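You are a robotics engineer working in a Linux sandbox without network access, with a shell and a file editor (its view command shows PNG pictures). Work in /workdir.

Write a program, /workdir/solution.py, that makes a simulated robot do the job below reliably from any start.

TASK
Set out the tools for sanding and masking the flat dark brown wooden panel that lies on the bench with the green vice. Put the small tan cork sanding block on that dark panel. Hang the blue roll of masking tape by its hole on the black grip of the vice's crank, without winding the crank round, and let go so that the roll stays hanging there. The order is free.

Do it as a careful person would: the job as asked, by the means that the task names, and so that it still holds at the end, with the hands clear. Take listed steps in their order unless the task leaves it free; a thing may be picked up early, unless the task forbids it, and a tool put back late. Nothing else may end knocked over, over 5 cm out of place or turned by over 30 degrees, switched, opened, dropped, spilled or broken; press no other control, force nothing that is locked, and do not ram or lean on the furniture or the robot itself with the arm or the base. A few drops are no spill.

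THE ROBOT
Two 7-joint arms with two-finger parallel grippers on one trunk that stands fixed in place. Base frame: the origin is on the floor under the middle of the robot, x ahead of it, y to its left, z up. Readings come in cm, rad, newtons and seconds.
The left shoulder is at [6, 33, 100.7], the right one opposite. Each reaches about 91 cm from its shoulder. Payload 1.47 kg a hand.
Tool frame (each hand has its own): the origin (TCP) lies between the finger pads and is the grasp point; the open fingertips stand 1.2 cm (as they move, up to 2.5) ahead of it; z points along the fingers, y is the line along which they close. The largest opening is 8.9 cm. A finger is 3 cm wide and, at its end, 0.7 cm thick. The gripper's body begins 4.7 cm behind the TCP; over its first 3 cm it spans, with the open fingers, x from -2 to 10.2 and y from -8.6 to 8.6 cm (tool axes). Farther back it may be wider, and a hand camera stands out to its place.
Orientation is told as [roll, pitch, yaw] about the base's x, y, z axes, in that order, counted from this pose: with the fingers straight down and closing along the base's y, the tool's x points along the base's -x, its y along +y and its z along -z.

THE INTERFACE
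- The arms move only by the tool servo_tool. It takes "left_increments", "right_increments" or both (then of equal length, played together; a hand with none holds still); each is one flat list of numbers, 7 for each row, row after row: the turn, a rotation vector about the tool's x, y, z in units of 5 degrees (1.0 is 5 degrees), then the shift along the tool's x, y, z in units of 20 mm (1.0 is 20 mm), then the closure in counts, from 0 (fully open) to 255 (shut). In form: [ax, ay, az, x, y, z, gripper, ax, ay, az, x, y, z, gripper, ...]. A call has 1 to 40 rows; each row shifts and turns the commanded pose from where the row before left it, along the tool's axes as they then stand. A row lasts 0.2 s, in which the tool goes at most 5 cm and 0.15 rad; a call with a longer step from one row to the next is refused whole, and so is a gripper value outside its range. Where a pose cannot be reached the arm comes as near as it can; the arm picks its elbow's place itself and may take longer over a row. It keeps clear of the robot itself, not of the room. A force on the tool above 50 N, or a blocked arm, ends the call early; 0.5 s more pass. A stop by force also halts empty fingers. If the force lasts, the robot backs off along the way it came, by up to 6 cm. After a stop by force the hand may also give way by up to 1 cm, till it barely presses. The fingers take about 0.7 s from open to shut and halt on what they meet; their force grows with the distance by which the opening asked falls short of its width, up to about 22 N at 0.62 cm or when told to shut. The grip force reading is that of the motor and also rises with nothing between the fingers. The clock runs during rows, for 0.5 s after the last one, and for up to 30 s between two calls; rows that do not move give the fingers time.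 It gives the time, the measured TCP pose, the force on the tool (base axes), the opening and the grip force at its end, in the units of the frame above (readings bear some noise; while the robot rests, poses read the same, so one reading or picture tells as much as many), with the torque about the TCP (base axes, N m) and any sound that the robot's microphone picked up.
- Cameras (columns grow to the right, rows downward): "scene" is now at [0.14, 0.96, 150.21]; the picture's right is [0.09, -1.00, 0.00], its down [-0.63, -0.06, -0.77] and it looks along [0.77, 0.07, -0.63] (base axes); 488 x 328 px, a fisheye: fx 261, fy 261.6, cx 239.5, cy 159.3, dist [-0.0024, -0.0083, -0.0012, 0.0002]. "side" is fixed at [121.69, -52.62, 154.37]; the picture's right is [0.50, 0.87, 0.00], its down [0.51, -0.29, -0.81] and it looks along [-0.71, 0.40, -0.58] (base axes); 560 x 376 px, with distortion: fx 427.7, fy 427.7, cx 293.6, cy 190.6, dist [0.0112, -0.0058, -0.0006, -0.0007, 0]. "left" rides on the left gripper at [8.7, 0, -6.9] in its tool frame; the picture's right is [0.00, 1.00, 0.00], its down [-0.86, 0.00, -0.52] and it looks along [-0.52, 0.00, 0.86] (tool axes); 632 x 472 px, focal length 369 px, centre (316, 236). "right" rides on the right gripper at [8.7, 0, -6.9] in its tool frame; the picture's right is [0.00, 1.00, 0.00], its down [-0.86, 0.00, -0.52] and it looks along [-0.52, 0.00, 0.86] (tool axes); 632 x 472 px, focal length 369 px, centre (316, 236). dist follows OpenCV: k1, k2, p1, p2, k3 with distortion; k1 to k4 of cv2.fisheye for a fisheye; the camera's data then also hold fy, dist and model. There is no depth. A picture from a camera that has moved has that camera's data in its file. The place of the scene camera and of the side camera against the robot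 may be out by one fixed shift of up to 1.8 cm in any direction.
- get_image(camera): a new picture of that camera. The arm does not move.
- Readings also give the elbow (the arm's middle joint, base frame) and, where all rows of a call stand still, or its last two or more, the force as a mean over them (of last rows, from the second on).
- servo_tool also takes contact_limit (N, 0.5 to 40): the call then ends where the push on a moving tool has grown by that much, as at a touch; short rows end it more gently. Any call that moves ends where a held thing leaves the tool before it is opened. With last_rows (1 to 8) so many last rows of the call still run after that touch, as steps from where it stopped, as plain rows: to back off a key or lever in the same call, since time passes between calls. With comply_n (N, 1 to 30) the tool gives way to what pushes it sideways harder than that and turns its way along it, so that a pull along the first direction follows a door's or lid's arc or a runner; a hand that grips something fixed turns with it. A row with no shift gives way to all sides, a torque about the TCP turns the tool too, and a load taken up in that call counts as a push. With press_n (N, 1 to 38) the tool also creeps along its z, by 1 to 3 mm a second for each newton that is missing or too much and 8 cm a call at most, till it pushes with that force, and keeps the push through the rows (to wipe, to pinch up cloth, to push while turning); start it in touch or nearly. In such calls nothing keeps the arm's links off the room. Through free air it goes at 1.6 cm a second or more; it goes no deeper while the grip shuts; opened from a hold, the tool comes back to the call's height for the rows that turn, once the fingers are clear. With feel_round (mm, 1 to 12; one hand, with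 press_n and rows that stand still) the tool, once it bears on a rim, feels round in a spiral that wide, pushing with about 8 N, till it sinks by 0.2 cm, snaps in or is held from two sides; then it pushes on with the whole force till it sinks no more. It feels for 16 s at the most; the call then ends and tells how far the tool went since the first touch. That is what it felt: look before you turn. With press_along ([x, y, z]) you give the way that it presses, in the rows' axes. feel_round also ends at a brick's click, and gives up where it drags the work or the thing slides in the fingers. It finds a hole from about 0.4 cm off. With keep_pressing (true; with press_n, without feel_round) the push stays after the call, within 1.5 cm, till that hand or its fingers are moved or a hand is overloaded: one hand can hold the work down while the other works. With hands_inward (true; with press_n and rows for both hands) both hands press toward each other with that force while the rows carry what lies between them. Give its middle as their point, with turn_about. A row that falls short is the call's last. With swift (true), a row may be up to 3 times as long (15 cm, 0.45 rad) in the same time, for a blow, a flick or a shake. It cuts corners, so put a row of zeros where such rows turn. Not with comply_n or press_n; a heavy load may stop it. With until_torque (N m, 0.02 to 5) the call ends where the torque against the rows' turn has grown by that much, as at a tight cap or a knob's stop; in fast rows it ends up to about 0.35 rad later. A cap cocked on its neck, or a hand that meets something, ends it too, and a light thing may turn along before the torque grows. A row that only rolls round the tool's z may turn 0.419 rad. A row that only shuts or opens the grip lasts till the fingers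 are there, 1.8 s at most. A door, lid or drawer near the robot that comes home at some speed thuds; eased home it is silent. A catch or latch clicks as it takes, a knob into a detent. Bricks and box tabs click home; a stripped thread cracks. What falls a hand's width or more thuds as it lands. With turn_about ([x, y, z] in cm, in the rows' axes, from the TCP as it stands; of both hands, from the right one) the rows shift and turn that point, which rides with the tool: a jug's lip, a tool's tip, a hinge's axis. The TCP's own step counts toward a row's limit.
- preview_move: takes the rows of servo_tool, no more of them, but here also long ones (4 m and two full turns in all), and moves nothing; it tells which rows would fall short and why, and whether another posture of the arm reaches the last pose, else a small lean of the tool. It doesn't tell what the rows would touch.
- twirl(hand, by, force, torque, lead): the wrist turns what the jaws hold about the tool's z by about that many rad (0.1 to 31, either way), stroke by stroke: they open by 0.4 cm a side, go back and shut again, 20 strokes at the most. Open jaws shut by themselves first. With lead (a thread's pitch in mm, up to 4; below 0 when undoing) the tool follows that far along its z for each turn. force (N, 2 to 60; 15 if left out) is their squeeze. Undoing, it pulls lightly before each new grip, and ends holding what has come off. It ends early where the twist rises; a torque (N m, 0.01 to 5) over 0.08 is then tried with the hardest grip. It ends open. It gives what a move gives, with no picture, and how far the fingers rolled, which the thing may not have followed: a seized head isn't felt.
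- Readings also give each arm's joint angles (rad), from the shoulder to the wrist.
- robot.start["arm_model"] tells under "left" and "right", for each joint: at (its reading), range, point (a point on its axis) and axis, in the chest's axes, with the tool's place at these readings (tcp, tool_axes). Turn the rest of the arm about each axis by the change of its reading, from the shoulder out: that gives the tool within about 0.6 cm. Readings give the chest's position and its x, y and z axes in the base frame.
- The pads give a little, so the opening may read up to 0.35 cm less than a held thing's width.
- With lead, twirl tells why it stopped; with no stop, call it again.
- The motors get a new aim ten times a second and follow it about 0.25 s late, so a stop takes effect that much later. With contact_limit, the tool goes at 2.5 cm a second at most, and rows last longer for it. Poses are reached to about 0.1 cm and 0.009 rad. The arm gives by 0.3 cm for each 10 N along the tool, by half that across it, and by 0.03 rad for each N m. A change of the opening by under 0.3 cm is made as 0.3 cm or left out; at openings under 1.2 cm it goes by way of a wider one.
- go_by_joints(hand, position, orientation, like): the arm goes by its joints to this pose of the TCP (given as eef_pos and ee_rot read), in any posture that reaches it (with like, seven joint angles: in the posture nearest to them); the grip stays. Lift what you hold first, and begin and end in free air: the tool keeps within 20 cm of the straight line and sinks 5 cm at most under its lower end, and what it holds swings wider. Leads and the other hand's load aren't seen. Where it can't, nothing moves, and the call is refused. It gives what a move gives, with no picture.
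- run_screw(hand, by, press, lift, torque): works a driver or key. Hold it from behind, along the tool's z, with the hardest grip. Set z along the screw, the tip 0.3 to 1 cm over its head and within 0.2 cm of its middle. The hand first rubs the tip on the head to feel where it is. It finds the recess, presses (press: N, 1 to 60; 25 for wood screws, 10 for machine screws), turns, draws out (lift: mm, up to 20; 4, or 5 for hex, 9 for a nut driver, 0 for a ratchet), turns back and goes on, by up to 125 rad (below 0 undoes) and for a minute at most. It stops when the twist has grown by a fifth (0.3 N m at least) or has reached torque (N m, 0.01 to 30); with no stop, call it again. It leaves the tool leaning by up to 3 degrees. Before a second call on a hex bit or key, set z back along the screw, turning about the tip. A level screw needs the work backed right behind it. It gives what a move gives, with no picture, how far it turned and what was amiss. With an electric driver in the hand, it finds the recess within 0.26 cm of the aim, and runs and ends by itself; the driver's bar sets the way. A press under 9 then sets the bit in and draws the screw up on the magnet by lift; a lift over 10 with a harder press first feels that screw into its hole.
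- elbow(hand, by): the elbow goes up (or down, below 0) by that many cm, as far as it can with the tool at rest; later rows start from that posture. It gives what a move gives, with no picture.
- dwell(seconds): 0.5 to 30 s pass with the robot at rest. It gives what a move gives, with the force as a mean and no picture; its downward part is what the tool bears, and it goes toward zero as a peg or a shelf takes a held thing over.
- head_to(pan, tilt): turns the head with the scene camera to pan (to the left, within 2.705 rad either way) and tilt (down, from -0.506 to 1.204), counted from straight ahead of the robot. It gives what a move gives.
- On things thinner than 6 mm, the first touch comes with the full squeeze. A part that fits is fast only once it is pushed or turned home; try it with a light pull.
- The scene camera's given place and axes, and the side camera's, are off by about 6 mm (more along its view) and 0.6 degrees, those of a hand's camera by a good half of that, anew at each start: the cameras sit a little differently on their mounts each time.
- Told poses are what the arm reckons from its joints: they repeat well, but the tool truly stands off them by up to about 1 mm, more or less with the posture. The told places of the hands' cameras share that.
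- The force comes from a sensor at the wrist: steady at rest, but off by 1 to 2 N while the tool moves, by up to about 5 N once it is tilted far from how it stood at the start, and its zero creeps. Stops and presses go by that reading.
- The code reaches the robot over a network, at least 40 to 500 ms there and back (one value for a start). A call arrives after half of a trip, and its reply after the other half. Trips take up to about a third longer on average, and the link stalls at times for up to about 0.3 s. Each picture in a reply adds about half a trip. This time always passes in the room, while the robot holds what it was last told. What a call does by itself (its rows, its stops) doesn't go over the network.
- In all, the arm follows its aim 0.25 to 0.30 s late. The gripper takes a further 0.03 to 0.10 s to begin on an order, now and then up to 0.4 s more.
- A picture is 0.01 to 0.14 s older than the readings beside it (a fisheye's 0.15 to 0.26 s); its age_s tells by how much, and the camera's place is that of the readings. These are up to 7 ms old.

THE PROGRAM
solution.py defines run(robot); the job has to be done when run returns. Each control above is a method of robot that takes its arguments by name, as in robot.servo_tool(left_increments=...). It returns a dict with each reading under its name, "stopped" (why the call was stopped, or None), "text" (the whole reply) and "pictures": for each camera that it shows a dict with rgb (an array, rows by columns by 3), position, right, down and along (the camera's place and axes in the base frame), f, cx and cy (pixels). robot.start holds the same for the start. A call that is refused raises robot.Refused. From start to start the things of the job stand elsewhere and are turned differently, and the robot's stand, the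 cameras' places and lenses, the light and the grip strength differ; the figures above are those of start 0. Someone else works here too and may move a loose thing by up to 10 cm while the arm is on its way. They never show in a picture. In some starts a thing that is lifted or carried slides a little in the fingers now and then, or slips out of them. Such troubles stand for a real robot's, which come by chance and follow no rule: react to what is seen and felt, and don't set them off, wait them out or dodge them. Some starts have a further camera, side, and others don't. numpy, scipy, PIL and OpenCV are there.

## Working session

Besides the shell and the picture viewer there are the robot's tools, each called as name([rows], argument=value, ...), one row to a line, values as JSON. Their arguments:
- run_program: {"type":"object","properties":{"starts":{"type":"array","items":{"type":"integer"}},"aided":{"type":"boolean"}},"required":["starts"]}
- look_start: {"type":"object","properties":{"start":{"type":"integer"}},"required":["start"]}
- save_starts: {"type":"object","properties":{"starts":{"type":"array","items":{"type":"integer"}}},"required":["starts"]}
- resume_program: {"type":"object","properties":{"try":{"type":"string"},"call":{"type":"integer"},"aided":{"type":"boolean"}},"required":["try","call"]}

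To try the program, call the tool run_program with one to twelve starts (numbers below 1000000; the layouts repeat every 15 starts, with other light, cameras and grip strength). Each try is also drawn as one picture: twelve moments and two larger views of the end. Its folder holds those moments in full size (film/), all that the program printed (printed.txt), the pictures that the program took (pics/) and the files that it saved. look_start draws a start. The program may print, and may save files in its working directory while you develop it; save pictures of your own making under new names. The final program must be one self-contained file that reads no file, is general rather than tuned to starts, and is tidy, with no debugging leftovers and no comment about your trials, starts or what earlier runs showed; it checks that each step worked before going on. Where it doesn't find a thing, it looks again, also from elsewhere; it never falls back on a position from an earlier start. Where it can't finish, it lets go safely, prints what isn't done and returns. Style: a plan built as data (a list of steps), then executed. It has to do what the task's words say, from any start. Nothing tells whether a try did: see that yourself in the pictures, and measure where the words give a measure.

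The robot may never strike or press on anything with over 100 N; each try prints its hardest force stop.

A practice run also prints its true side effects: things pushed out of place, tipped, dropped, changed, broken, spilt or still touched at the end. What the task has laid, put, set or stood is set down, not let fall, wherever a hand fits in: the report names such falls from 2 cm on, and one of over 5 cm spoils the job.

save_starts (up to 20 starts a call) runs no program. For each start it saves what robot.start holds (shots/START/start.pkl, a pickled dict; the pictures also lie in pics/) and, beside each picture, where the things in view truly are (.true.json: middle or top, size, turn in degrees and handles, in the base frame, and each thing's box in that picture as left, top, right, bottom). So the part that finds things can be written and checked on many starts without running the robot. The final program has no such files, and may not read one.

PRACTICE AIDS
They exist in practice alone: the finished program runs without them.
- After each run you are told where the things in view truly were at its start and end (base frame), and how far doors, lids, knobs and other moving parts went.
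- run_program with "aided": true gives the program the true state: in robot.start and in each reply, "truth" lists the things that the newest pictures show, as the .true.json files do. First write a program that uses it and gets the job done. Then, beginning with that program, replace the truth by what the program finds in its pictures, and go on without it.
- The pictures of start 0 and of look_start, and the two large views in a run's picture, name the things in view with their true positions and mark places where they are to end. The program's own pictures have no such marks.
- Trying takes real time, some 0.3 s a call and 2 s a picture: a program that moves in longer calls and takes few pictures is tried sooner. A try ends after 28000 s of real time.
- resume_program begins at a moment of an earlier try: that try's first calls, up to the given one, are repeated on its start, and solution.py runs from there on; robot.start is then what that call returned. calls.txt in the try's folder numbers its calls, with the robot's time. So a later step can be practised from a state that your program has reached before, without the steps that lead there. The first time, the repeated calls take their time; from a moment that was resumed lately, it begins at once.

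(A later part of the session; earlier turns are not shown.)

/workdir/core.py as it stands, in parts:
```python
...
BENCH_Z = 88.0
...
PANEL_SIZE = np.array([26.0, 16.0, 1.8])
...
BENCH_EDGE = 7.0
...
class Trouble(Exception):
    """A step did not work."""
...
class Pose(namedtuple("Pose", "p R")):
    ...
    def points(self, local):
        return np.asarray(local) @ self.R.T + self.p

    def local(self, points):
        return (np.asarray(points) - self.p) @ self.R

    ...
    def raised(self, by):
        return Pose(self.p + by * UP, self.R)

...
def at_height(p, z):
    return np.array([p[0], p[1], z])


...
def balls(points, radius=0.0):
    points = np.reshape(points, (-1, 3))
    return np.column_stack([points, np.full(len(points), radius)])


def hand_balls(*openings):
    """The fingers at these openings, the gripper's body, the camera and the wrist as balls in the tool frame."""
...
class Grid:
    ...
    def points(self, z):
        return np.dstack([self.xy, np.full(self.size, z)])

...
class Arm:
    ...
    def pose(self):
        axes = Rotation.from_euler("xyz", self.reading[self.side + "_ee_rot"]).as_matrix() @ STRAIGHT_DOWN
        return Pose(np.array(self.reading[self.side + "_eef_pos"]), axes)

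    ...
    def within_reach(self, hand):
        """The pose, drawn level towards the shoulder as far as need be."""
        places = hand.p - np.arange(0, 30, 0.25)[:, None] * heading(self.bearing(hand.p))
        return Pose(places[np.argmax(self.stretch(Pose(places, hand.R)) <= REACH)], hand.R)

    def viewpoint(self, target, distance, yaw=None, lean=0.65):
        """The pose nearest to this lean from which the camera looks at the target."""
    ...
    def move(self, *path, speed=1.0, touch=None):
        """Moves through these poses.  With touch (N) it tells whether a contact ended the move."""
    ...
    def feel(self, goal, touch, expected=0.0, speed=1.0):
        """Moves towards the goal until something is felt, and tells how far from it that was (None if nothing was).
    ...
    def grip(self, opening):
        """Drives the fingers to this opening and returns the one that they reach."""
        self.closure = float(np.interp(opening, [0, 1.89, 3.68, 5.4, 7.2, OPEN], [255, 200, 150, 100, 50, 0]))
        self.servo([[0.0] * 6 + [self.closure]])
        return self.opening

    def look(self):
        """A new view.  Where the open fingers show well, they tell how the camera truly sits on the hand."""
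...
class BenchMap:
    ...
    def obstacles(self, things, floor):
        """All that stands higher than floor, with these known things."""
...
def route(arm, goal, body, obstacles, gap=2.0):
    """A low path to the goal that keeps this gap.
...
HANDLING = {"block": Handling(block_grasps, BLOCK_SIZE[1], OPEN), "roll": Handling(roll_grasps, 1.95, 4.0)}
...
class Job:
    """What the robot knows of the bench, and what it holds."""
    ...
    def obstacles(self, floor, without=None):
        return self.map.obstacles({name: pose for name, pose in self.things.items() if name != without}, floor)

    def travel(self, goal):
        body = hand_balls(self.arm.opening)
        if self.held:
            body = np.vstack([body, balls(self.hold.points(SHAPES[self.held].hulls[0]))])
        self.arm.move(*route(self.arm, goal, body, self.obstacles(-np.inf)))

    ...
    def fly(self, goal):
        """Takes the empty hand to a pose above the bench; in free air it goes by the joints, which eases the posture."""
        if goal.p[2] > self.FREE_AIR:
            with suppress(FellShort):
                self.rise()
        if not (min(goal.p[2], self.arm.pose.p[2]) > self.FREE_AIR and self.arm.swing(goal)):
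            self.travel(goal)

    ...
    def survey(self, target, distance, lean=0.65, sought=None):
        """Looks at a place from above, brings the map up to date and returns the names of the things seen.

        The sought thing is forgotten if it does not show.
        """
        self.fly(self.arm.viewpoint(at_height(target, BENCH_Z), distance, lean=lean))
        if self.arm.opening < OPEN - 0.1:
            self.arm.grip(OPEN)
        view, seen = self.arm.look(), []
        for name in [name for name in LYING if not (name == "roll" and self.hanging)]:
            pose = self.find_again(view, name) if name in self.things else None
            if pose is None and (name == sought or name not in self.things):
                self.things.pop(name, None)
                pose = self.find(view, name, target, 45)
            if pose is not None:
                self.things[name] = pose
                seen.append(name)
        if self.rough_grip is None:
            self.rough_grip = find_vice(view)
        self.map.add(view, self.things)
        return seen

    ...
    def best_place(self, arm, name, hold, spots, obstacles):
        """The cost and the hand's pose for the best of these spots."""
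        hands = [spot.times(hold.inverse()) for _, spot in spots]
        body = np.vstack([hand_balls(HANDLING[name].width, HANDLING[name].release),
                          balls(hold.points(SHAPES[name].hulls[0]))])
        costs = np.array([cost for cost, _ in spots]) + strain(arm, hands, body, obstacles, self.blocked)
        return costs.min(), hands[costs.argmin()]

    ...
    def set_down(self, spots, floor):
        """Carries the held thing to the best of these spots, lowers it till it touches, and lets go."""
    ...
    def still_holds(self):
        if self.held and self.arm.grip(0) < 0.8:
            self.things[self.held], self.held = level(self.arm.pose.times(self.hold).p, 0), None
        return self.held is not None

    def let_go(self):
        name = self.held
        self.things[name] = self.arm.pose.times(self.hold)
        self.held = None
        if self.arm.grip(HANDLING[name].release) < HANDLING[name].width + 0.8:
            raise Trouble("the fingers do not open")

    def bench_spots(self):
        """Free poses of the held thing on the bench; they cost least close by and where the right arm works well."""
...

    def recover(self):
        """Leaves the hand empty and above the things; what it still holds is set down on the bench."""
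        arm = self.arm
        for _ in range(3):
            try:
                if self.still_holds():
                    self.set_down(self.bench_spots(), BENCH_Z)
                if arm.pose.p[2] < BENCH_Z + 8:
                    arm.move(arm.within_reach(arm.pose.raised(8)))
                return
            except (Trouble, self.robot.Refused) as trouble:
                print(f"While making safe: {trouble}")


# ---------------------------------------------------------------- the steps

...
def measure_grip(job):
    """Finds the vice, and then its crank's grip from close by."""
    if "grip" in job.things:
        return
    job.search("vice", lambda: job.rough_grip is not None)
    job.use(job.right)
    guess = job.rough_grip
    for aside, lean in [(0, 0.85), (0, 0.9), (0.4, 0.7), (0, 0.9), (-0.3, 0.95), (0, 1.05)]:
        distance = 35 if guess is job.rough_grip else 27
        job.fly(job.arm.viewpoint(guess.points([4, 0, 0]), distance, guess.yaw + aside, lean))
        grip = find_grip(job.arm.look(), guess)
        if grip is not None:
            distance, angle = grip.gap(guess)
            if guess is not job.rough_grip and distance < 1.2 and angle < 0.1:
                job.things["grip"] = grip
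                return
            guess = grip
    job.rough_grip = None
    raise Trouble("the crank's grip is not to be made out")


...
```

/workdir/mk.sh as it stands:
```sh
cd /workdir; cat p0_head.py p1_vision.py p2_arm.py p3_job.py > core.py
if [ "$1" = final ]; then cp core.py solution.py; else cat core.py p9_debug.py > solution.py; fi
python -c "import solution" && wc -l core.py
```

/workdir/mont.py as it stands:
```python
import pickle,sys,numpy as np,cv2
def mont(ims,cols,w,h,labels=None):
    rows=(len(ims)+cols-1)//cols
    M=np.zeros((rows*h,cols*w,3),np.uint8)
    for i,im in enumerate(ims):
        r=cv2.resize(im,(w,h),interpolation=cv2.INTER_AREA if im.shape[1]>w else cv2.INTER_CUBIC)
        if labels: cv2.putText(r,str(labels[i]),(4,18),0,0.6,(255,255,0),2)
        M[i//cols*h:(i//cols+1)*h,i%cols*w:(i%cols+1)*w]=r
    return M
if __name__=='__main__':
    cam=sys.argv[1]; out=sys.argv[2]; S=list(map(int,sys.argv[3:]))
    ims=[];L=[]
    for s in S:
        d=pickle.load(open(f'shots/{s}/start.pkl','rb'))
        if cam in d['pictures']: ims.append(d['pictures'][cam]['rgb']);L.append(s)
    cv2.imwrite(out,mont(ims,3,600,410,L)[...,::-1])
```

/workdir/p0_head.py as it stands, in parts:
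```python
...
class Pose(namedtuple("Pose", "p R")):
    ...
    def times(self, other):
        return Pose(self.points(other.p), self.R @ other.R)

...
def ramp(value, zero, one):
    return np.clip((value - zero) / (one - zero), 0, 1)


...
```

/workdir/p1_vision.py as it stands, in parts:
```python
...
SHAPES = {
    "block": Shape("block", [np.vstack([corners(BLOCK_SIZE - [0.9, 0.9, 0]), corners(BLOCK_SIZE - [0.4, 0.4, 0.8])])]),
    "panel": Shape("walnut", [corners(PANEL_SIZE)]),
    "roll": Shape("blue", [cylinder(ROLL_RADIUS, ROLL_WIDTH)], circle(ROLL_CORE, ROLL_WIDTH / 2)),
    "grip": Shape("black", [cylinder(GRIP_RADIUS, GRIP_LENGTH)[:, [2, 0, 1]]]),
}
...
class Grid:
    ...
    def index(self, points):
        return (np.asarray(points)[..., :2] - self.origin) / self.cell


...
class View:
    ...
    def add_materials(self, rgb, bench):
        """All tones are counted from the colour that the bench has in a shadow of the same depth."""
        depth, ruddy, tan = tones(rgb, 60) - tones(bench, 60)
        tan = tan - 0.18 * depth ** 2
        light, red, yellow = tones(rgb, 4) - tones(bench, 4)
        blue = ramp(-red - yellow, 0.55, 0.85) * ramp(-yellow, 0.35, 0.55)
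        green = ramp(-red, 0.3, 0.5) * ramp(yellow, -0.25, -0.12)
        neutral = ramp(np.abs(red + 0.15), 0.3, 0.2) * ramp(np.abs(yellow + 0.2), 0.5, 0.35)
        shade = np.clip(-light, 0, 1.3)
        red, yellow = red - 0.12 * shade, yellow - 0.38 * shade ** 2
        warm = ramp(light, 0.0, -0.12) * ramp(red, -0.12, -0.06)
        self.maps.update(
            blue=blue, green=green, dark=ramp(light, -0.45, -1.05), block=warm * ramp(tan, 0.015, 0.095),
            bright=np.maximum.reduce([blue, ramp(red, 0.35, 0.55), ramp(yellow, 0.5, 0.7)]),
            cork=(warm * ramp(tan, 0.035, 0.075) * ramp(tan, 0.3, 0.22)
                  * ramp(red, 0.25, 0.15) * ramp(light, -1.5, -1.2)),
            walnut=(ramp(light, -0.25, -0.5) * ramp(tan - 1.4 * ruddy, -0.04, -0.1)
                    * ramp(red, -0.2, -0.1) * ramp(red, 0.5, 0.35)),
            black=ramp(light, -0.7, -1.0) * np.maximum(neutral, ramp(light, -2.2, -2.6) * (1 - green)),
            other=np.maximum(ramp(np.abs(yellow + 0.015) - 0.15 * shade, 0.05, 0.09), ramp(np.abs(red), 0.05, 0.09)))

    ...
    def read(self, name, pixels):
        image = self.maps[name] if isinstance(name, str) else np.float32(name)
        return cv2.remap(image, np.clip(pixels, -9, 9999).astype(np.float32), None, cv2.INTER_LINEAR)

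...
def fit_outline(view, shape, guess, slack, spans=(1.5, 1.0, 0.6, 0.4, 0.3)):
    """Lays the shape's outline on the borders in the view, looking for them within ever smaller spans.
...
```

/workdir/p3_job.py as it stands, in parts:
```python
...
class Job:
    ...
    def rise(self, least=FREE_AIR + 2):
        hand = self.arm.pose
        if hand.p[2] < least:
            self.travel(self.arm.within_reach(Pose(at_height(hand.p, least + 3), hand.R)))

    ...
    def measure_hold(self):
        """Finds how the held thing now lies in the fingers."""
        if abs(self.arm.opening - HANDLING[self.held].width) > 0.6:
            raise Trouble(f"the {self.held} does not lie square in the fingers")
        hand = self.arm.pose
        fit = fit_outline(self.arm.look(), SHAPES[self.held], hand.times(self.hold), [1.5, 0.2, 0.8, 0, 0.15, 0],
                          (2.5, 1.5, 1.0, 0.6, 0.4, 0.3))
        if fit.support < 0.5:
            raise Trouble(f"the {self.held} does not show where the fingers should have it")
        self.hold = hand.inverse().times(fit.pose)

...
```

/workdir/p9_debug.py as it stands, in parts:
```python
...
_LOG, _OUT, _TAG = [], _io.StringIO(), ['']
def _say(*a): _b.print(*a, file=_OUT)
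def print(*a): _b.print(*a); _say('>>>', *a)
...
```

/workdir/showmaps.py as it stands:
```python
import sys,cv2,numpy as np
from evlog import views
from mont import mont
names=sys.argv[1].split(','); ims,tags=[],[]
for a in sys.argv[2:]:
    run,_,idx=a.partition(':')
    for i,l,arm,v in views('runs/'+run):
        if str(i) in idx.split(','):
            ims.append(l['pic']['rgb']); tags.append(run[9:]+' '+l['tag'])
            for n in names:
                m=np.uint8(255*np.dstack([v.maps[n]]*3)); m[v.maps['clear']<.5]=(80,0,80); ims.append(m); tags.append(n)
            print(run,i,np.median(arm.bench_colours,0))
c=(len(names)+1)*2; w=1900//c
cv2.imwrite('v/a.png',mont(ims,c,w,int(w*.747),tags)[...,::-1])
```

```bash
cd /workdir && for s in 174 197; do grep -v '^      fit' runs/021_start$s/out.txt | sed -n '/== pick_up block/,/== locate roll/p' | grep -v 'swing\|survey\|== locate\|choose' | sed -e "s/, ('waln.*//" -e 's/q=\[[^]]*\]//' -e 's/  */ /g' | cut -c1-130; done
```

```text
== pick_up block 2.4
 grasp right 1.1 [82.5 -7.35 91.01] [0.28 0.54] 8.88 [-0.32 0. 1.33]
 grip 8.88 8.88
 move t=33.5 r p=[ 82.47 -7.32 101.13] yl=[0.28 0.54] F=[-0.2, 0.5, -0.4] w=8.88 err [-0.03 0.03 0.12] top 118.6
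 look 8 [('cork', [82.7, -7.0, 89.7], 106.0, 0)
 move t=35.4 r p=[82.48 -7.14 94.7 ] yl=[0.28 0.54] F=[0.1, 0.3, -0.3] w=8.88 err [ 0.02 0.06 -0.11] top 94.8
 look 9 [('cork', [82.7, -7.0, 89.7], 106.0, 0)
 move t=36.8 r p=[82.48 -7.15 94.55] yl=[0.28 0.55] F=[0.2, 0.3, -0.4] w=8.88 err [ 0.03 -0.01 0.04] top 94.5
 move t=38.9 r p=[82.41 -7.19 91.01] yl=[0.28 0.54] F=[0.1, 0.3, -0.4] w=8.88 err [-0.04 -0.05 0. ] top 91.0
 grip 0 6.19
 move t=42.8 r p=[82.41 -7.19 93.53] yl=[0.28 0.54] F=[0.1, 0.2, -0.5] w=6.01 err [ 0.01 -0.01 0.05] top 93.5
 look 10 [('cork', [82.7, -7.0, 89.7], 107.0, 0)
 hold [-1.39 -0.02 3.35] tilt 0.53
 move t=44.4 r p=[82.41 -7.19 93.53] yl=[0.28 0.54] F=[0.0, 0.1, -0.3] w=6.01 stopped in row 3 (right hand): the force on the tool
 grip 8.88 8.88
>>> While trying to put the cork block on the dark panel: the block slid down in the fingers
 move t=47.4 r p=[ 82.24 -7.27 101.56] yl=[0.28 0.54] F=[0.1, 0.2, -0.4] w=8.88 err [ 0.06 -0. 0.02] top 101.5
 move t=50.3 r p=[ 74.47 -9.73 119. ] yl=[0.28 0.54] F=[0.2, 0.2, -0.5] w=8.88 err [0.05 0.18 0. ] top 119.0
 look 11 [('cork', [82.7, -7.0, 89.7], 107.0, 0)
 look 12 [('cork', [82.7, -7.0, 89.7], 107.0, 0)
== pick_up block 3.0
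 grasp right 1.1 [82.61 -7.34 91.01] [0.29 0.54] 8.88 [-0.32 0. 1.33]
 grip 8.88 8.88
 move t=59.7 r p=[ 82.31 -7.3 100.99] yl=[0.3 0.55] F=[-0.2, 0.0, -0.4] w=8.88 err [-0.06 0.12 -0.02] top 118.6
 look 14 [('cork', [82.7, -7.0, 89.7], 107.0, 0)
 move t=61.7 r p=[82.52 -7.29 94.85] yl=[0.29 0.53] F=[0.1, 0.5, -0.4] w=8.88 err [-0.01 -0.06 0.04] top 94.8
 look 15 [('cork', [82.7, -7.0, 89.7], 107.0, 0)
 move t=63.1 r p=[82.53 -7.16 94.51] yl=[0.29 0.54] F=[0.0, 0.3, -0.6] w=8.88 err [0.03 0. 0. ] top 94.5
 move t=65.2 r p=[82.49 -7.16 90.91] yl=[0.29 0.54] F=[0.0, 0.1, -0.4] w=8.88 err [-0.01 0. -0.1 ] top 91.0
 grip 0 6.19
 move t=68.5 r p=[82.51 -7.16 93.49] yl=[0.3 0.55] F=[0.1, 0.2, -1.2] w=6.19 err [ 0.04 -0.02 -0.04] top 93.5
 look 16 [('cork', [82.7, -7.0, 92.1], 107.0, 0)
 hold [-0.42 -0. 1.55] tilt 0.52
== lay_on_panel 3.3
 move t=72.2 r p=[ 82.3 -28.13 95.58] yl=[-0. 0.51] F=[-0.1, 0.4, -1.0] w=6.19 err [-0.09 0.06 0.03] top 96.7
 look 17 [('cork', [82.5, -28.1, 94.2], 90.0, 2)
 hold [1.38 0.03 2.69] tilt 0.46
 move t=73.7 r p=[ 80.35 -28.22 95.25] yl=[0. 0.47] F=[-0.1, 0.1, -1.1] w=6.19 err [-0.01 -0.06 -0.05] top 95.3
 move t=75.6 r p=[ 80.4 -28.22 93.2 ] yl=[0. 0.47] F=[0.2, 0.1, 0.3] w=6.19 stopped in row 6 (right hand): the force on the tool c
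 grip 8.88 8.88
== check_on_panel 3.6
 move t=80.7 r p=[ 75.67 -28.46 118.99] yl=[0. 0.46] F=[0.2, 0.1, -0.5] w=8.88 err [ 0. 0.06 -0.01] top 119.0
 look 18 [('cork', [80.4, -28.2, 91.5], 90.0, 0)
>>> While trying to put the cork block on the dark panel: the block does not lie wholly on the panel
 look 19 [('cork', [80.4, -28.2, 91.5], 90.0, 0)
 look 20 [('cork', [80.4, -28.2, 91.5], 90.0, 0)
== pick_up block 4.1
 grasp right 0.8 [ 80.18 -28.35 92.75] [0. 0.41] 8.88 [-0.2 0. 1.28]
 grip 8.88 8.88
 move t=89.4 r p=[ 80.19 -28.37 102.76] yl=[0. 0.4] F=[0.1, 0.0, -0.2] w=8.88 err [ 0.01 -0.02 0.01] top 119.0
 look 22 [('cork', [80.4, -28.2, 91.5], 90.0, 0)
 move t=91.3 r p=[ 80.26 -28.26 96.47] yl=[0.01 0.41] F=[0.1, 0.1, -0.4] w=8.88 err [-0.06 -0.01 -0.08] top 96.6
 look 23 [('cork', [84.7, -23.1, 91.5], 91.0, 0)
>>> While trying to put the cork block on the dark panel: the block has moved
 move t=94.9 r p=[ 74.12 -28.8 119.01] yl=[0.01 0.41] F=[0.1, -0.2, -0.4] w=8.88 err [ 0.1 -0.14 0.01] top 119.0
 look 24 [('cork', [84.7, -23.1, 91.5], 91.0, 0)
 look 25 [('cork', [84.7, -23.1, 91.5], 91.0, 0)
== pick_up block 4.8
 grasp right 1.1 [ 84.36 -23.31 92.81] [0.02 0.54] 8.88 [-0.32 0. 1.33]
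 grip 8.88 8.88
 move t=102.4 r p=[ 84.29 -23.33 102.81] yl=[0.02 0.54] F=[-0.2, 0.3, -0.2] w=8.88 err [-0.07 -0.02 0. ] top 119.0
 look 27 [('cork', [84.7, -23.1, 91.5], 91.0, 0)
 move t=104.3 r p=[ 84.36 -23.23 96.57] yl=[0.02 0.54] F=[0.0, 0.1, -0.3] w=8.88 err [-0.1 -0.03 -0.04] top 96.6
 look 28 [('cork', [84.7, -23.1, 91.5], 91.0, 0)
 move t=105.7 r p=[ 84.5 -23.08 96.29] yl=[0.01 0.54] F=[0.2, 0.2, -0.6] w=8.88 err [ 0.09 0.06 -0.02] top 96.3
 move t=107.8 r p=[ 84.43 -23.13 92.83] yl=[0.02 0.54] F=[-0.1, 0.2, -0.3] w=8.88 err [0.02 0.01 0.02] top 92.8
 grip 0 6.19
 move t=111.3 r p=[ 84.43 -23.11 95.28] yl=[0.03 0.55] F=[0.1, 0.1, -1.3] w=6.19 err [ 0.04 0.01 -0.08] top 95.4
 look 29 [('cork', [84.7, -23.1, 93.9], 91.0, 0)
 hold [-0.39 -0.03 1.65] tilt 0.51
== lay_on_panel 5.1
 move t=114.5 r p=[ 82.3 -28.14 96.08] yl=[0.01 0.51] F=[0.0, 0.2, -0.5] w=0.0 stopped in row 4 (right hand): the held thing left 
>>> While trying to put the cork block on the dark panel: stopped in row 4 (right hand): the held thing left the tool; the command
 grip 0 0.0
 move t=118.6 r p=[ 77.05 -28.55 118.94] yl=[0.01 0.51] F=[0.2, -0.1, -0.3] w=0.0 err [-0.03 -0.04 -0.06] top 119.0
 grip 8.88 8.88
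 look 30 [('cork', [82.9, -25.4, 91.5], 88.0, 0)
 look 31 [('cork', [82.9, -25.4, 91.5], 88.0, 0)
== pick_up block 5.6
 grasp right 0.8 [ 82.72 -25.6 92.75] [-0.03 0.41] 8.88 [-0.2 0. 1.28]
 grip 8.88 8.88
 move t=127.1 r p=[ 82.18 -25.67 102.75] yl=[-0.03 0.41] F=[-0.1, -0.1, 0.0] w=8.88 err [-0.04 -0.02 -0. ] top 119.0
 look 33 [('cork', [82.9, -25.4, 91.5], 88.0, 0)
 move t=129.0 r p=[ 82.58 -25.46 96.5 ] yl=[-0.03 0.41] F=[-0.2, -0.2, -0.1] w=8.88 err [-0.11 0.02 -0.05] top 96.6
 look 34 [('cork', [82.9, -25.4, 91.5], 88.0, 0)
 move t=130.5 r p=[ 82.69 -25.44 96.28] yl=[-0.03 0.41] F=[0.2, 0.0, -0.3] w=8.88 err [ 0.09 -0.01 0.03] top 96.3
 move t=132.6 r p=[ 82.63 -25.39 92.73] yl=[-0.03 0.4 ] F=[0.1, 0.0, -0.3] w=8.88 err [ 0.03 0.04 -0.02] top 92.8
 grip 0 6.19
 move t=136.0 r p=[ 82.61 -25.4 95.3 ] yl=[-0.03 0.4 ] F=[0.2, -0.2, -1.0] w=6.19 err [-0.02 0.01 0.04] top 95.3
 look 35 [('cork', [82.9, -25.3, 94.0], 89.0, 0)
 hold [-0.14 -0.07 1.73] tilt 0.32
== lay_on_panel 5.9
 move t=138.3 r p=[ 82.31 -28.36 95.63] yl=[0. 0.32] F=[0.1, 0.0, -1.1] w=6.19 err [-0.02 0.03 -0.05] top 96.9
 look 36 [('cork', [82.5, -28.3, 94.4], 90.0, 5)
 hold [-0.14 -0.04 1.71] tilt 0.3
 move t=139.7 r p=[ 82.36 -28.32 95.18] yl=[-0. 0.3] F=[0.1, -0.1, -1.1] w=6.19 err [-0.01 0.05 0. ] top 95.2
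 move t=141.7 r p=[ 82.43 -28.38 93.28] yl=[-0. 0.3] F=[0.2, 0.4, -0.3] w=6.19 stopped in row 5 (right hand): the force on the too
 grip 8.88 8.88
== check_on_panel 6.1
 move t=146.6 r p=[ 70.41 -29.15 118.94] yl=[-0. 0.3] F=[0.1, -0.1, -0.5] w=8.88 err [-0.03 -0.04 -0.06] top 119.0
 look 37 [('cork', [82.5, -28.3, 91.5], 90.0, 0)
== measure_grip 6.3
== pick_up block 2.5
 grasp right 1.4 [ 86.86 -14.56 91.02] [0.38 0.68] 8.88 [-0.43 0. 1.34]
 grip 8.88 8.88
 move t=30.5 r p=[ 86.89 -14.67 100.99] yl=[0.39 0.67] F=[-0.2, -0.4, 0.2] w=8.88 err [ 0.03 -0.11 -0.03] top 118.6
 look 8 [('cork', [87.4, -14.3, 89.7], -67.0, 0)
 move t=32.1 r p=[ 86.82 -14.53 94.87] yl=[0.38 0.67] F=[0.1, -0.1, 0.4] w=8.88 err [-0.09 0. 0.05] top 94.8
 look 9 [('cork', [87.4, -14.3, 89.7], -67.0, 0)
 move t=33.3 r p=[ 87.09 -14.47 94.42] yl=[0.39 0.67] F=[0.2, -0.3, 0.4] w=8.88 err [ 0.04 0.02 -0.1 ] top 94.5
 move t=35.3 r p=[ 87.11 -14.46 91.13] yl=[0.39 0.68] F=[0.1, -0.2, 0.6] w=8.88 err [0.06 0.03 0.11] top 91.0
 grip 0 6.2
 move t=38.5 r p=[ 87.13 -14.48 93.63] yl=[0.39 0.68] F=[0.2, -0.3, -0.3] w=6.2 err [0.07 0. 0.07] top 93.6
 look 10 [('cork', [87.5, -14.3, 92.3], -67.0, 0)
 hold [-0.62 0.01 1.58] tilt 0.61
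== lay_on_panel 2.8
 move t=41.2 r p=[ 84.42 -22.84 95.88] yl=[-0.06 0.66] F=[0.2, -0.3, 0.5] w=0.0 stopped in row 8 (right hand): the held thing left
>>> While trying to put the cork block on the dark panel: stopped in row 8 (right hand): the held thing left the tool; the command
 grip 0 0.0
 move t=43.6 r p=[ 84.43 -22.83 103.84] yl=[-0.06 0.66] F=[0.1, -0.2, 0.3] w=0.0 err [ 0. 0. -0.05] top 103.9
 move t=46.1 r p=[ 80.67 -23.25 119.03] yl=[-0.06 0.66] F=[-0.2, -0.2, 0.5] w=0.0 err [-0.04 0.06 0.03] top 119.0
 grip 8.88 8.84
 look 11 [('cork', [86.5, -20.0, 89.7], -79.0, 0)
 look 12 [('cork', [86.5, -20.0, 89.7], -79.0, 0)
== pick_up block 3.3
 grasp right 5.4 [ 86.02 -19.96 92.31] [0.04 0.54] 8.88 [-0.99 0. 2.45]
 grip 8.88 8.84
 move t=54.5 r p=[ 84.98 -20.12 102.3 ] yl=[0.05 0.55] F=[0.0, -0.1, 0.3] w=8.84 err [-0.05 0. -0.01] top 118.6
 look 14 [('cork', [86.5, -20.0, 89.7], -79.0, 0)
 move t=56.2 r p=[ 86.01 -19.99 96.1 ] yl=[0.03 0.53] F=[-0.1, 0.0, 0.5] w=8.84 err [-0.04 0. -0.01] top 96.1
 look 15 [('cork', [86.5, -20.0, 89.7], -79.0, 0)
 move t=57.4 r p=[ 86.11 -19.96 95.76] yl=[0.04 0.54] F=[0.2, -0.2, 0.3] w=8.84 err [ 0.01 0.04 -0.05] top 95.8
 move t=59.5 r p=[ 86.12 -19.97 92.3 ] yl=[0.04 0.54] F=[0.1, -0.2, 0.2] w=8.84 err [ 0.02 0.03 -0.01] top 92.3
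 grip 0 6.08
 move t=62.8 r p=[ 86.12 -19.94 94.81] yl=[0.04 0.54] F=[0.2, -0.1, 0.2] w=1.68 stopped in row 4 (right hand): the held thing left
>>> While trying to put the cork block on the dark panel: stopped in row 4 (right hand): the held thing left the tool; the command
 grip 0 0.0
 move t=65.3 r p=[ 84.85 -20.14 102.72] yl=[0.04 0.54] F=[0.2, -0.2, 0.1] w=0.0 err [-0.05 0.01 -0.11] top 102.8
 move t=68.1 r p=[ 77.2 -21.34 119.05] yl=[0.04 0.54] F=[0.0, -0.4, -0.5] w=0.0 err [-0. 0.05 0.05] top 119.0
 grip 8.88 8.84
 look 16 [('cork', [86.6, -20.0, 89.7], -86.0, 0)
 look 17 [('cork', [86.6, -20.0, 89.7], -86.0, 0)
== pick_up block 3.9
 grasp right 4.3 [ 86.2 -20.04 92.31] [0.05 0.54] 8.88 [-0.99 0. 2.45]
 grip 8.88 8.84
 move t=76.5 r p=[ 85.1 -20.15 102.31] yl=[0.06 0.54] F=[0.1, 0.0, 0.5] w=8.84 err [-0.11 0.05 0. ] top 118.6
 look 19 [('cork', [86.6, -20.0, 89.7], -86.0, 0)
 move t=78.2 r p=[ 86.26 -20.09 96.01] yl=[0.06 0.54] F=[0.0, -0.1, 0.3] w=8.84 err [ 0.05 -0.04 -0.1 ] top 96.1
 look 20 [('cork', [86.6, -20.0, 89.7], -86.0, 0)
 move t=79.4 r p=[ 86.25 -20.02 95.83] yl=[0.06 0.54] F=[0.1, -0.4, 0.4] w=8.84 err [0.05 0.06 0.02] top 95.8
 move t=81.5 r p=[ 86.15 -20.07 92.34] yl=[0.06 0.54] F=[-0.1, -0.5, 0.5] w=8.84 err [-0.05 0.01 0.03] top 92.3
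 grip 0 6.2
 move t=84.7 r p=[ 86.12 -20.09 94.84] yl=[0.06 0.54] F=[0.1, -0.4, -0.6] w=6.2 err [-0.02 0.01 -0.02] top 94.9
 look 21 [('cork', [86.6, -20.1, 92.2], -86.0, 0)
 hold [-0.8 0.03 2.54] tilt 0.53
== lay_on_panel 4.2
 move t=87.9 r p=[ 79.48 -37.41 96.63] yl=[-0.07 0.53] F=[0.0, 0.0, -0.3] w=6.2 err [ 0.03 -0. 0.03] top 97.7
 look 22 [('cork', [80.0, -37.4, 93.9], -94.0, 1)
 hold [-0.82 0.02 2.52] tilt 0.55
 move t=89.1 r p=[ 79.48 -37.44 96.1 ] yl=[-0.07 0.55] F=[0.2, -0.2, -0.6] w=6.2 err [ 0.05 -0.02 0.03] top 96.1
 move t=91.1 r p=[ 79.47 -37.43 94.18] yl=[-0.07 0.55] F=[0.0, -0.5, 0.8] w=6.2 stopped in row 6 (right hand): the force on the to
 grip 8.88 8.88
== check_on_panel 4.5
 move t=95.6 r p=[ 78.4 -37.41 118.99] yl=[-0.07 0.56] F=[0.0, -0.3, 0.6] w=8.88 err [-0.07 -0.06 -0.01] top 119.0
 look 23 [('cork', [80.0, -37.5, 91.5], -94.0, 0)
== measure_grip 4.7
```

```bash
cd /workdir && grep -A3 'look 17 ' runs/021_start174/out.txt | cut -c1-150; python showmaps.py block,walnut 021_start174:16,17,36 017_start153:11
```

```text
    look 17 [('cork', [82.5, -28.1, 94.2], 90.0, 2), ('waln', [82.5, -28.0, 88.9], -90.0, 0), ('mask', [65.7, 6.5, 89.2], 142.0, 0)]
      fit block [ 84.81 -28.16  93.9 ] 0 sup 0.52 seen 0.67
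  hold [1.38 0.03 2.69] tilt 0.46
  move t=73.7 r p=[ 80.35 -28.22  95.25] yl=[0.   0.47] q=[ 0.1   0.66 -0.05  1.32  0.01  0.69  0.07] F=[-0.1, 0.1, -1.1] w=6.19   err [-0.01 -0.06 -0
021_start174 16 [226. 189. 142.]
021_start174 17 [226. 189. 142.]
021_start174 36 [225. 188. 141.]
017_start153 11 [205. 164. 125.]
```

View /workdir/v/a.png

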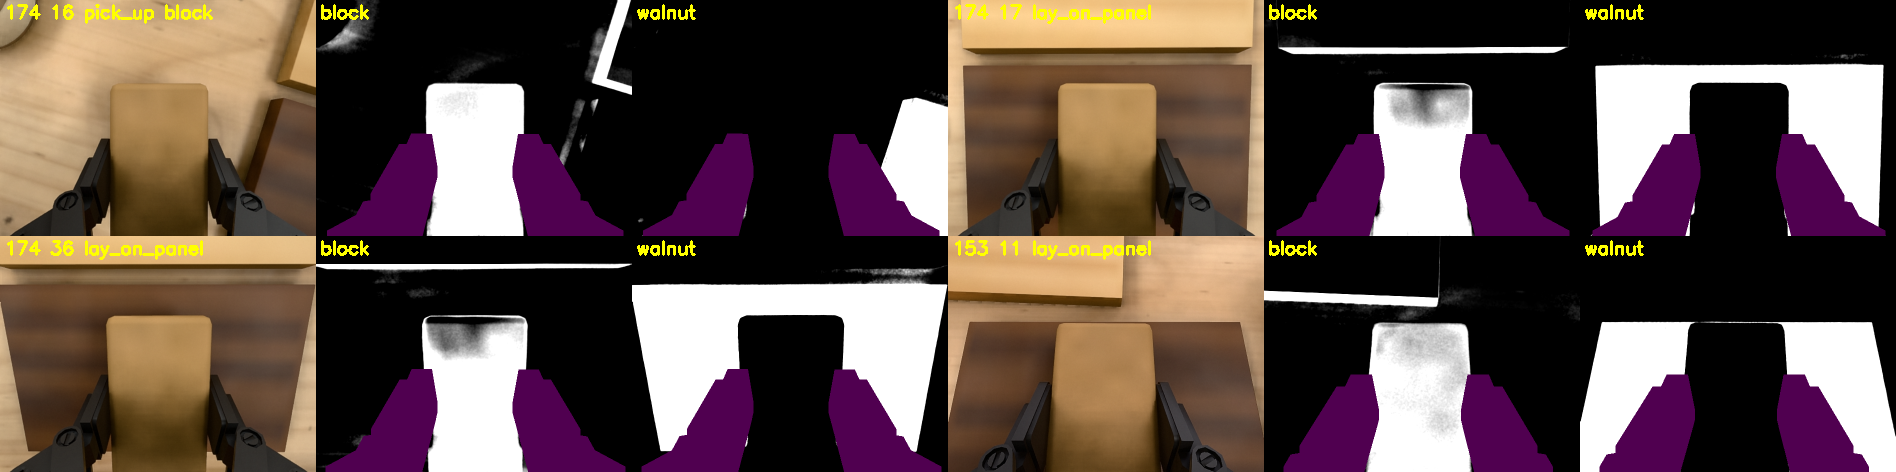

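```bash
cd /workdir && python - <<'E'
s=open('p1_vision.py').read()
old=s[s.index("        warm = ramp(light, 0.0, -0.12)"):s.index("            walnut=(")]
new='''        warm = ramp(red, -0.12, -0.06)
        self.maps.update(
            blue=blue, green=green, dark=ramp(light, -0.45, -1.05),
            bright=np.maximum.reduce([blue, ramp(red, 0.35, 0.55), ramp(yellow, 0.5, 0.7)]),
            block=warm * ramp(tan - 0.2 * np.maximum(light + 0.15, 0), 0.015, 0.095),
            cork=(warm * ramp(tan, 0.035, 0.075) * ramp(tan, 0.3, 0.22) * ramp(red, 0.25, 0.15)
                  * ramp(light, 0.0, -0.12) * ramp(light, -1.5, -1.2)),
'''
s=s.replace(old,new)
open('p1_vision.py','w').write(s)
s=open('p3_job.py').read()
old=s[s.index("        hand = self.arm.pose\n        fit = fit_outline(self.arm.look(), SHAPES[self.held]"):s.index("        if fit.support < 0.5:")]
new='''        hand, view = self.arm.pose, self.arm.look()
        fit = max((fit_outline(view, SHAPES[self.held], hand.times(self.hold), [1.5, 0.2, 0.8, 0, 0.15, 0], spans)
                   for spans in ((0.6, 0.4, 0.3), (2.5, 1.5, 1.0, 0.6, 0.4, 0.3))), key=lambda fit: fit.support)
'''
s=s.replace(old,new)
open('p3_job.py','w').write(s)
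E
sh mk.sh; for m in 0 s1.3; do python evall.py core $m | grep 'block\|==\|grip\|find'; done
```

```text
1200 core.py
===== ['core', '0']
close block 131  p2/10/50 [0.95 0.99 1.  ] err50/98 [0.08 0.28] 021_start197:9=0.90 014_start130:8=0.94 021_start197:8=0.94 011_start15:13=0.96
false block 4 pass 0 017_start163:3=1.37 017_start163:0=1.20 021_start221:3=1.09 021_start197:3=1.08
find block 374 fail 0 p2/10/50 [1.75 1.84 1.95] err50/98 [0.19 0.52] 014_start130:4=1.63 011_start25:6=1.69 017_start163:11=1.72 013_start118:5=1.72
find panel 276 fail 1 p2/10/50 [1.64 1.83 1.96] err50/98 [0.18 0.53] 016_start139:5=1.48 017_start163:4=1.52 011_start15:4=1.53 014_start130:4=1.55
find roll 147 fail 0 p2/10/50 [1.65 1.77 1.91] err50/98 [0.2  0.57] 017_start153:0=1.56 016_start142:4=1.65 011_start15:11=1.65 014_start127:4=1.65
grip 96 missed ['017_start152:2'] err 0.57 max 0.94
hold block 102  p2/10/50 [0.86 0.9  0.97] err50/98 [0.18 0.39] 017_start153:11=0.66 021_start209:13=0.86 011_start29:11=0.86 021_start174:10=0.88
===== ['core', 's1.3']
close block 131  p2/10/50 [0.92 0.99 1.  ] err50/98 [0.08 0.29] 021_start197:9=0.90 021_start197:8=0.90 014_start112:14=0.92 014_start130:8=0.93
false block 8 pass 0 021_start221:3=1.36 021_start221:0=1.30 013_start118:3=1.27 013_start119:7=1.25
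find block 374 fail 4 p2/10/50 [1.65 1.78 1.95] err50/98 [0.19 0.54] 017_start152:9=0.00 017_start152:6=0.00 017_start152:88=1.07 017_start152:58=1.38
find panel 277 fail 0 p2/10/50 [1.63 1.79 1.96] err50/98 [0.18 0.54] 017_start152:6=1.57 016_start139:5=1.58 021_start197:4=1.58 017_start152:51=1.60
find roll 148 fail 0 p2/10/50 [1.65 1.74 1.91] err50/98 [0.2  0.58] 017_start153:0=1.59 011_start15:11=1.63 014_start120:3=1.65 021_start174:3=1.65
grip 96 missed ['017_start152:2', '017_start155:1'] err 0.59 max 1.87
hold block 102  p2/10/50 [0.85 0.88 0.97] err50/98 [0.18 0.36] 011_start19:16=0.74 021_start221:23=0.81 011_start15:15=0.85 021_start174:10=0.86
```

```bash
cd /workdir && python - <<'E'
s=open('p3_job.py').read()
a=s.index("    def recover(self):"); b=s.index("# ---------------------------------------------------------------- the steps")
new='''    def set_aside(self):
        self.set_down(self.bench_spots(), BENCH_Z)

    def set_aside_by_touch(self):
        """For a hold that cannot be seen: lowers the thing from well above a free place till it touches."""
        _, hand = self.best_place(self.arm, self.held, self.hold, self.bench_spots(), self.obstacles(BENCH_Z))
        self.travel(self.arm.within_reach(hand.raised(6)))
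        self.arm.feel(self.arm.within_reach(hand.raised(-2)), 4.0, 2.6, 0.3)
        self.let_go()

    def recover(self):
        """Leaves the hand empty and above the things; what it still holds is set down on the bench."""
        arm = self.arm
        for put_down in (self.set_aside, self.set_aside_by_touch, self.set_aside_by_touch):
            try:
                if self.still_holds():
                    put_down()
                if arm.pose.p[2] < BENCH_Z + 8:
                    arm.move(arm.within_reach(arm.pose.raised(8)))
                return
            except (Trouble, self.robot.Refused) as trouble:
                print(f"While making safe: {trouble}")


'''
s=s[:a]+new+s[b:]
s=s.replace('''        """
        self.fly(self.arm.viewpoint(at_height(target, BENCH_Z), distance, lean=lean))
''','''        """
        self.fly(self.arm.viewpoint(at_height(target, BENCH_Z), distance, lean=lean))
''')
s=s.replace('''which eases the posture."""
        if goal.p[2] > self.FREE_AIR:''','''which eases the posture."""
        if self.held:
            raise Trouble(f"the hand still holds the {self.held}")
        if goal.p[2] > self.FREE_AIR:''')
s=s.replace('''        """Takes the empty hand to a pose above the bench; in free air it goes by the joints, which eases the posture."""''','''        """Takes the empty hand to a pose above the bench; in free air by the joints, which eases the posture."""''')
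s=s.replace("if guess is not job.rough_grip and distance < 1.2 and angle < 0.1:","if guess is not job.rough_grip and distance < 0.7 and angle < 0.1:")
open('p3_job.py','w').write(s)
E
cat > p8_faults.py <<'E'


# ======== fault injection (development only)
import os as _os
_rng = np.random.default_rng()
_F = dict(block=2, roll=1, blind=0)
_travel = Job.travel
def _faulty_travel(job, goal):
    if job.held and _F[job.held] > 0 and ('lay_on' in _TAG[0] or 'carry' in _TAG[0]):
        _F[job.held] -= 1
        body = np.vstack([hand_balls(job.arm.opening), balls(job.hold.points(SHAPES[job.held].hulls[0]))])
        path = route(job.arm, goal, body, job.obstacles(-np.inf))
        P = np.array([h.times(job.hold).p for h in path])
        if job.held == 'block':
            out = np.max(np.abs(job.things['panel'].local(P)[:, :2]) - PANEL_SIZE[:2] / 2, 1)
            d = _rng.uniform(0.3, 3.5); k = int(np.argmin(np.abs(out - d)))
        else:
            ok = np.flatnonzero(job.things['grip'].local(P)[:, 0] > BENCH_EDGE + 6); k = int(_rng.choice(ok)) if len(ok) else 0
        job.arm.move(*path[:k + 1]); _say('FAULT drop', job.held, P[k])
        job.arm.grip(HANDLING[job.held].release); job.arm.grip(0)
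        raise Trouble('FAULT drop')
    _travel(job, goal)
Job.travel = _faulty_travel
_mh = Job.measure_hold
def _faulty_hold(job):
    if _F['blind'] > 0 and ('lay_on' in _TAG[0] or 'carry' in _TAG[0]):
        _F['blind'] -= 1; raise Trouble('FAULT blind')
    _mh(job)
Job.measure_hold = _faulty_hold
E
sh mk.sh; cat core.py p8_faults.py p9_debug.py > solution.py; python -c "import solution"
```

```text
1212 core.py
```

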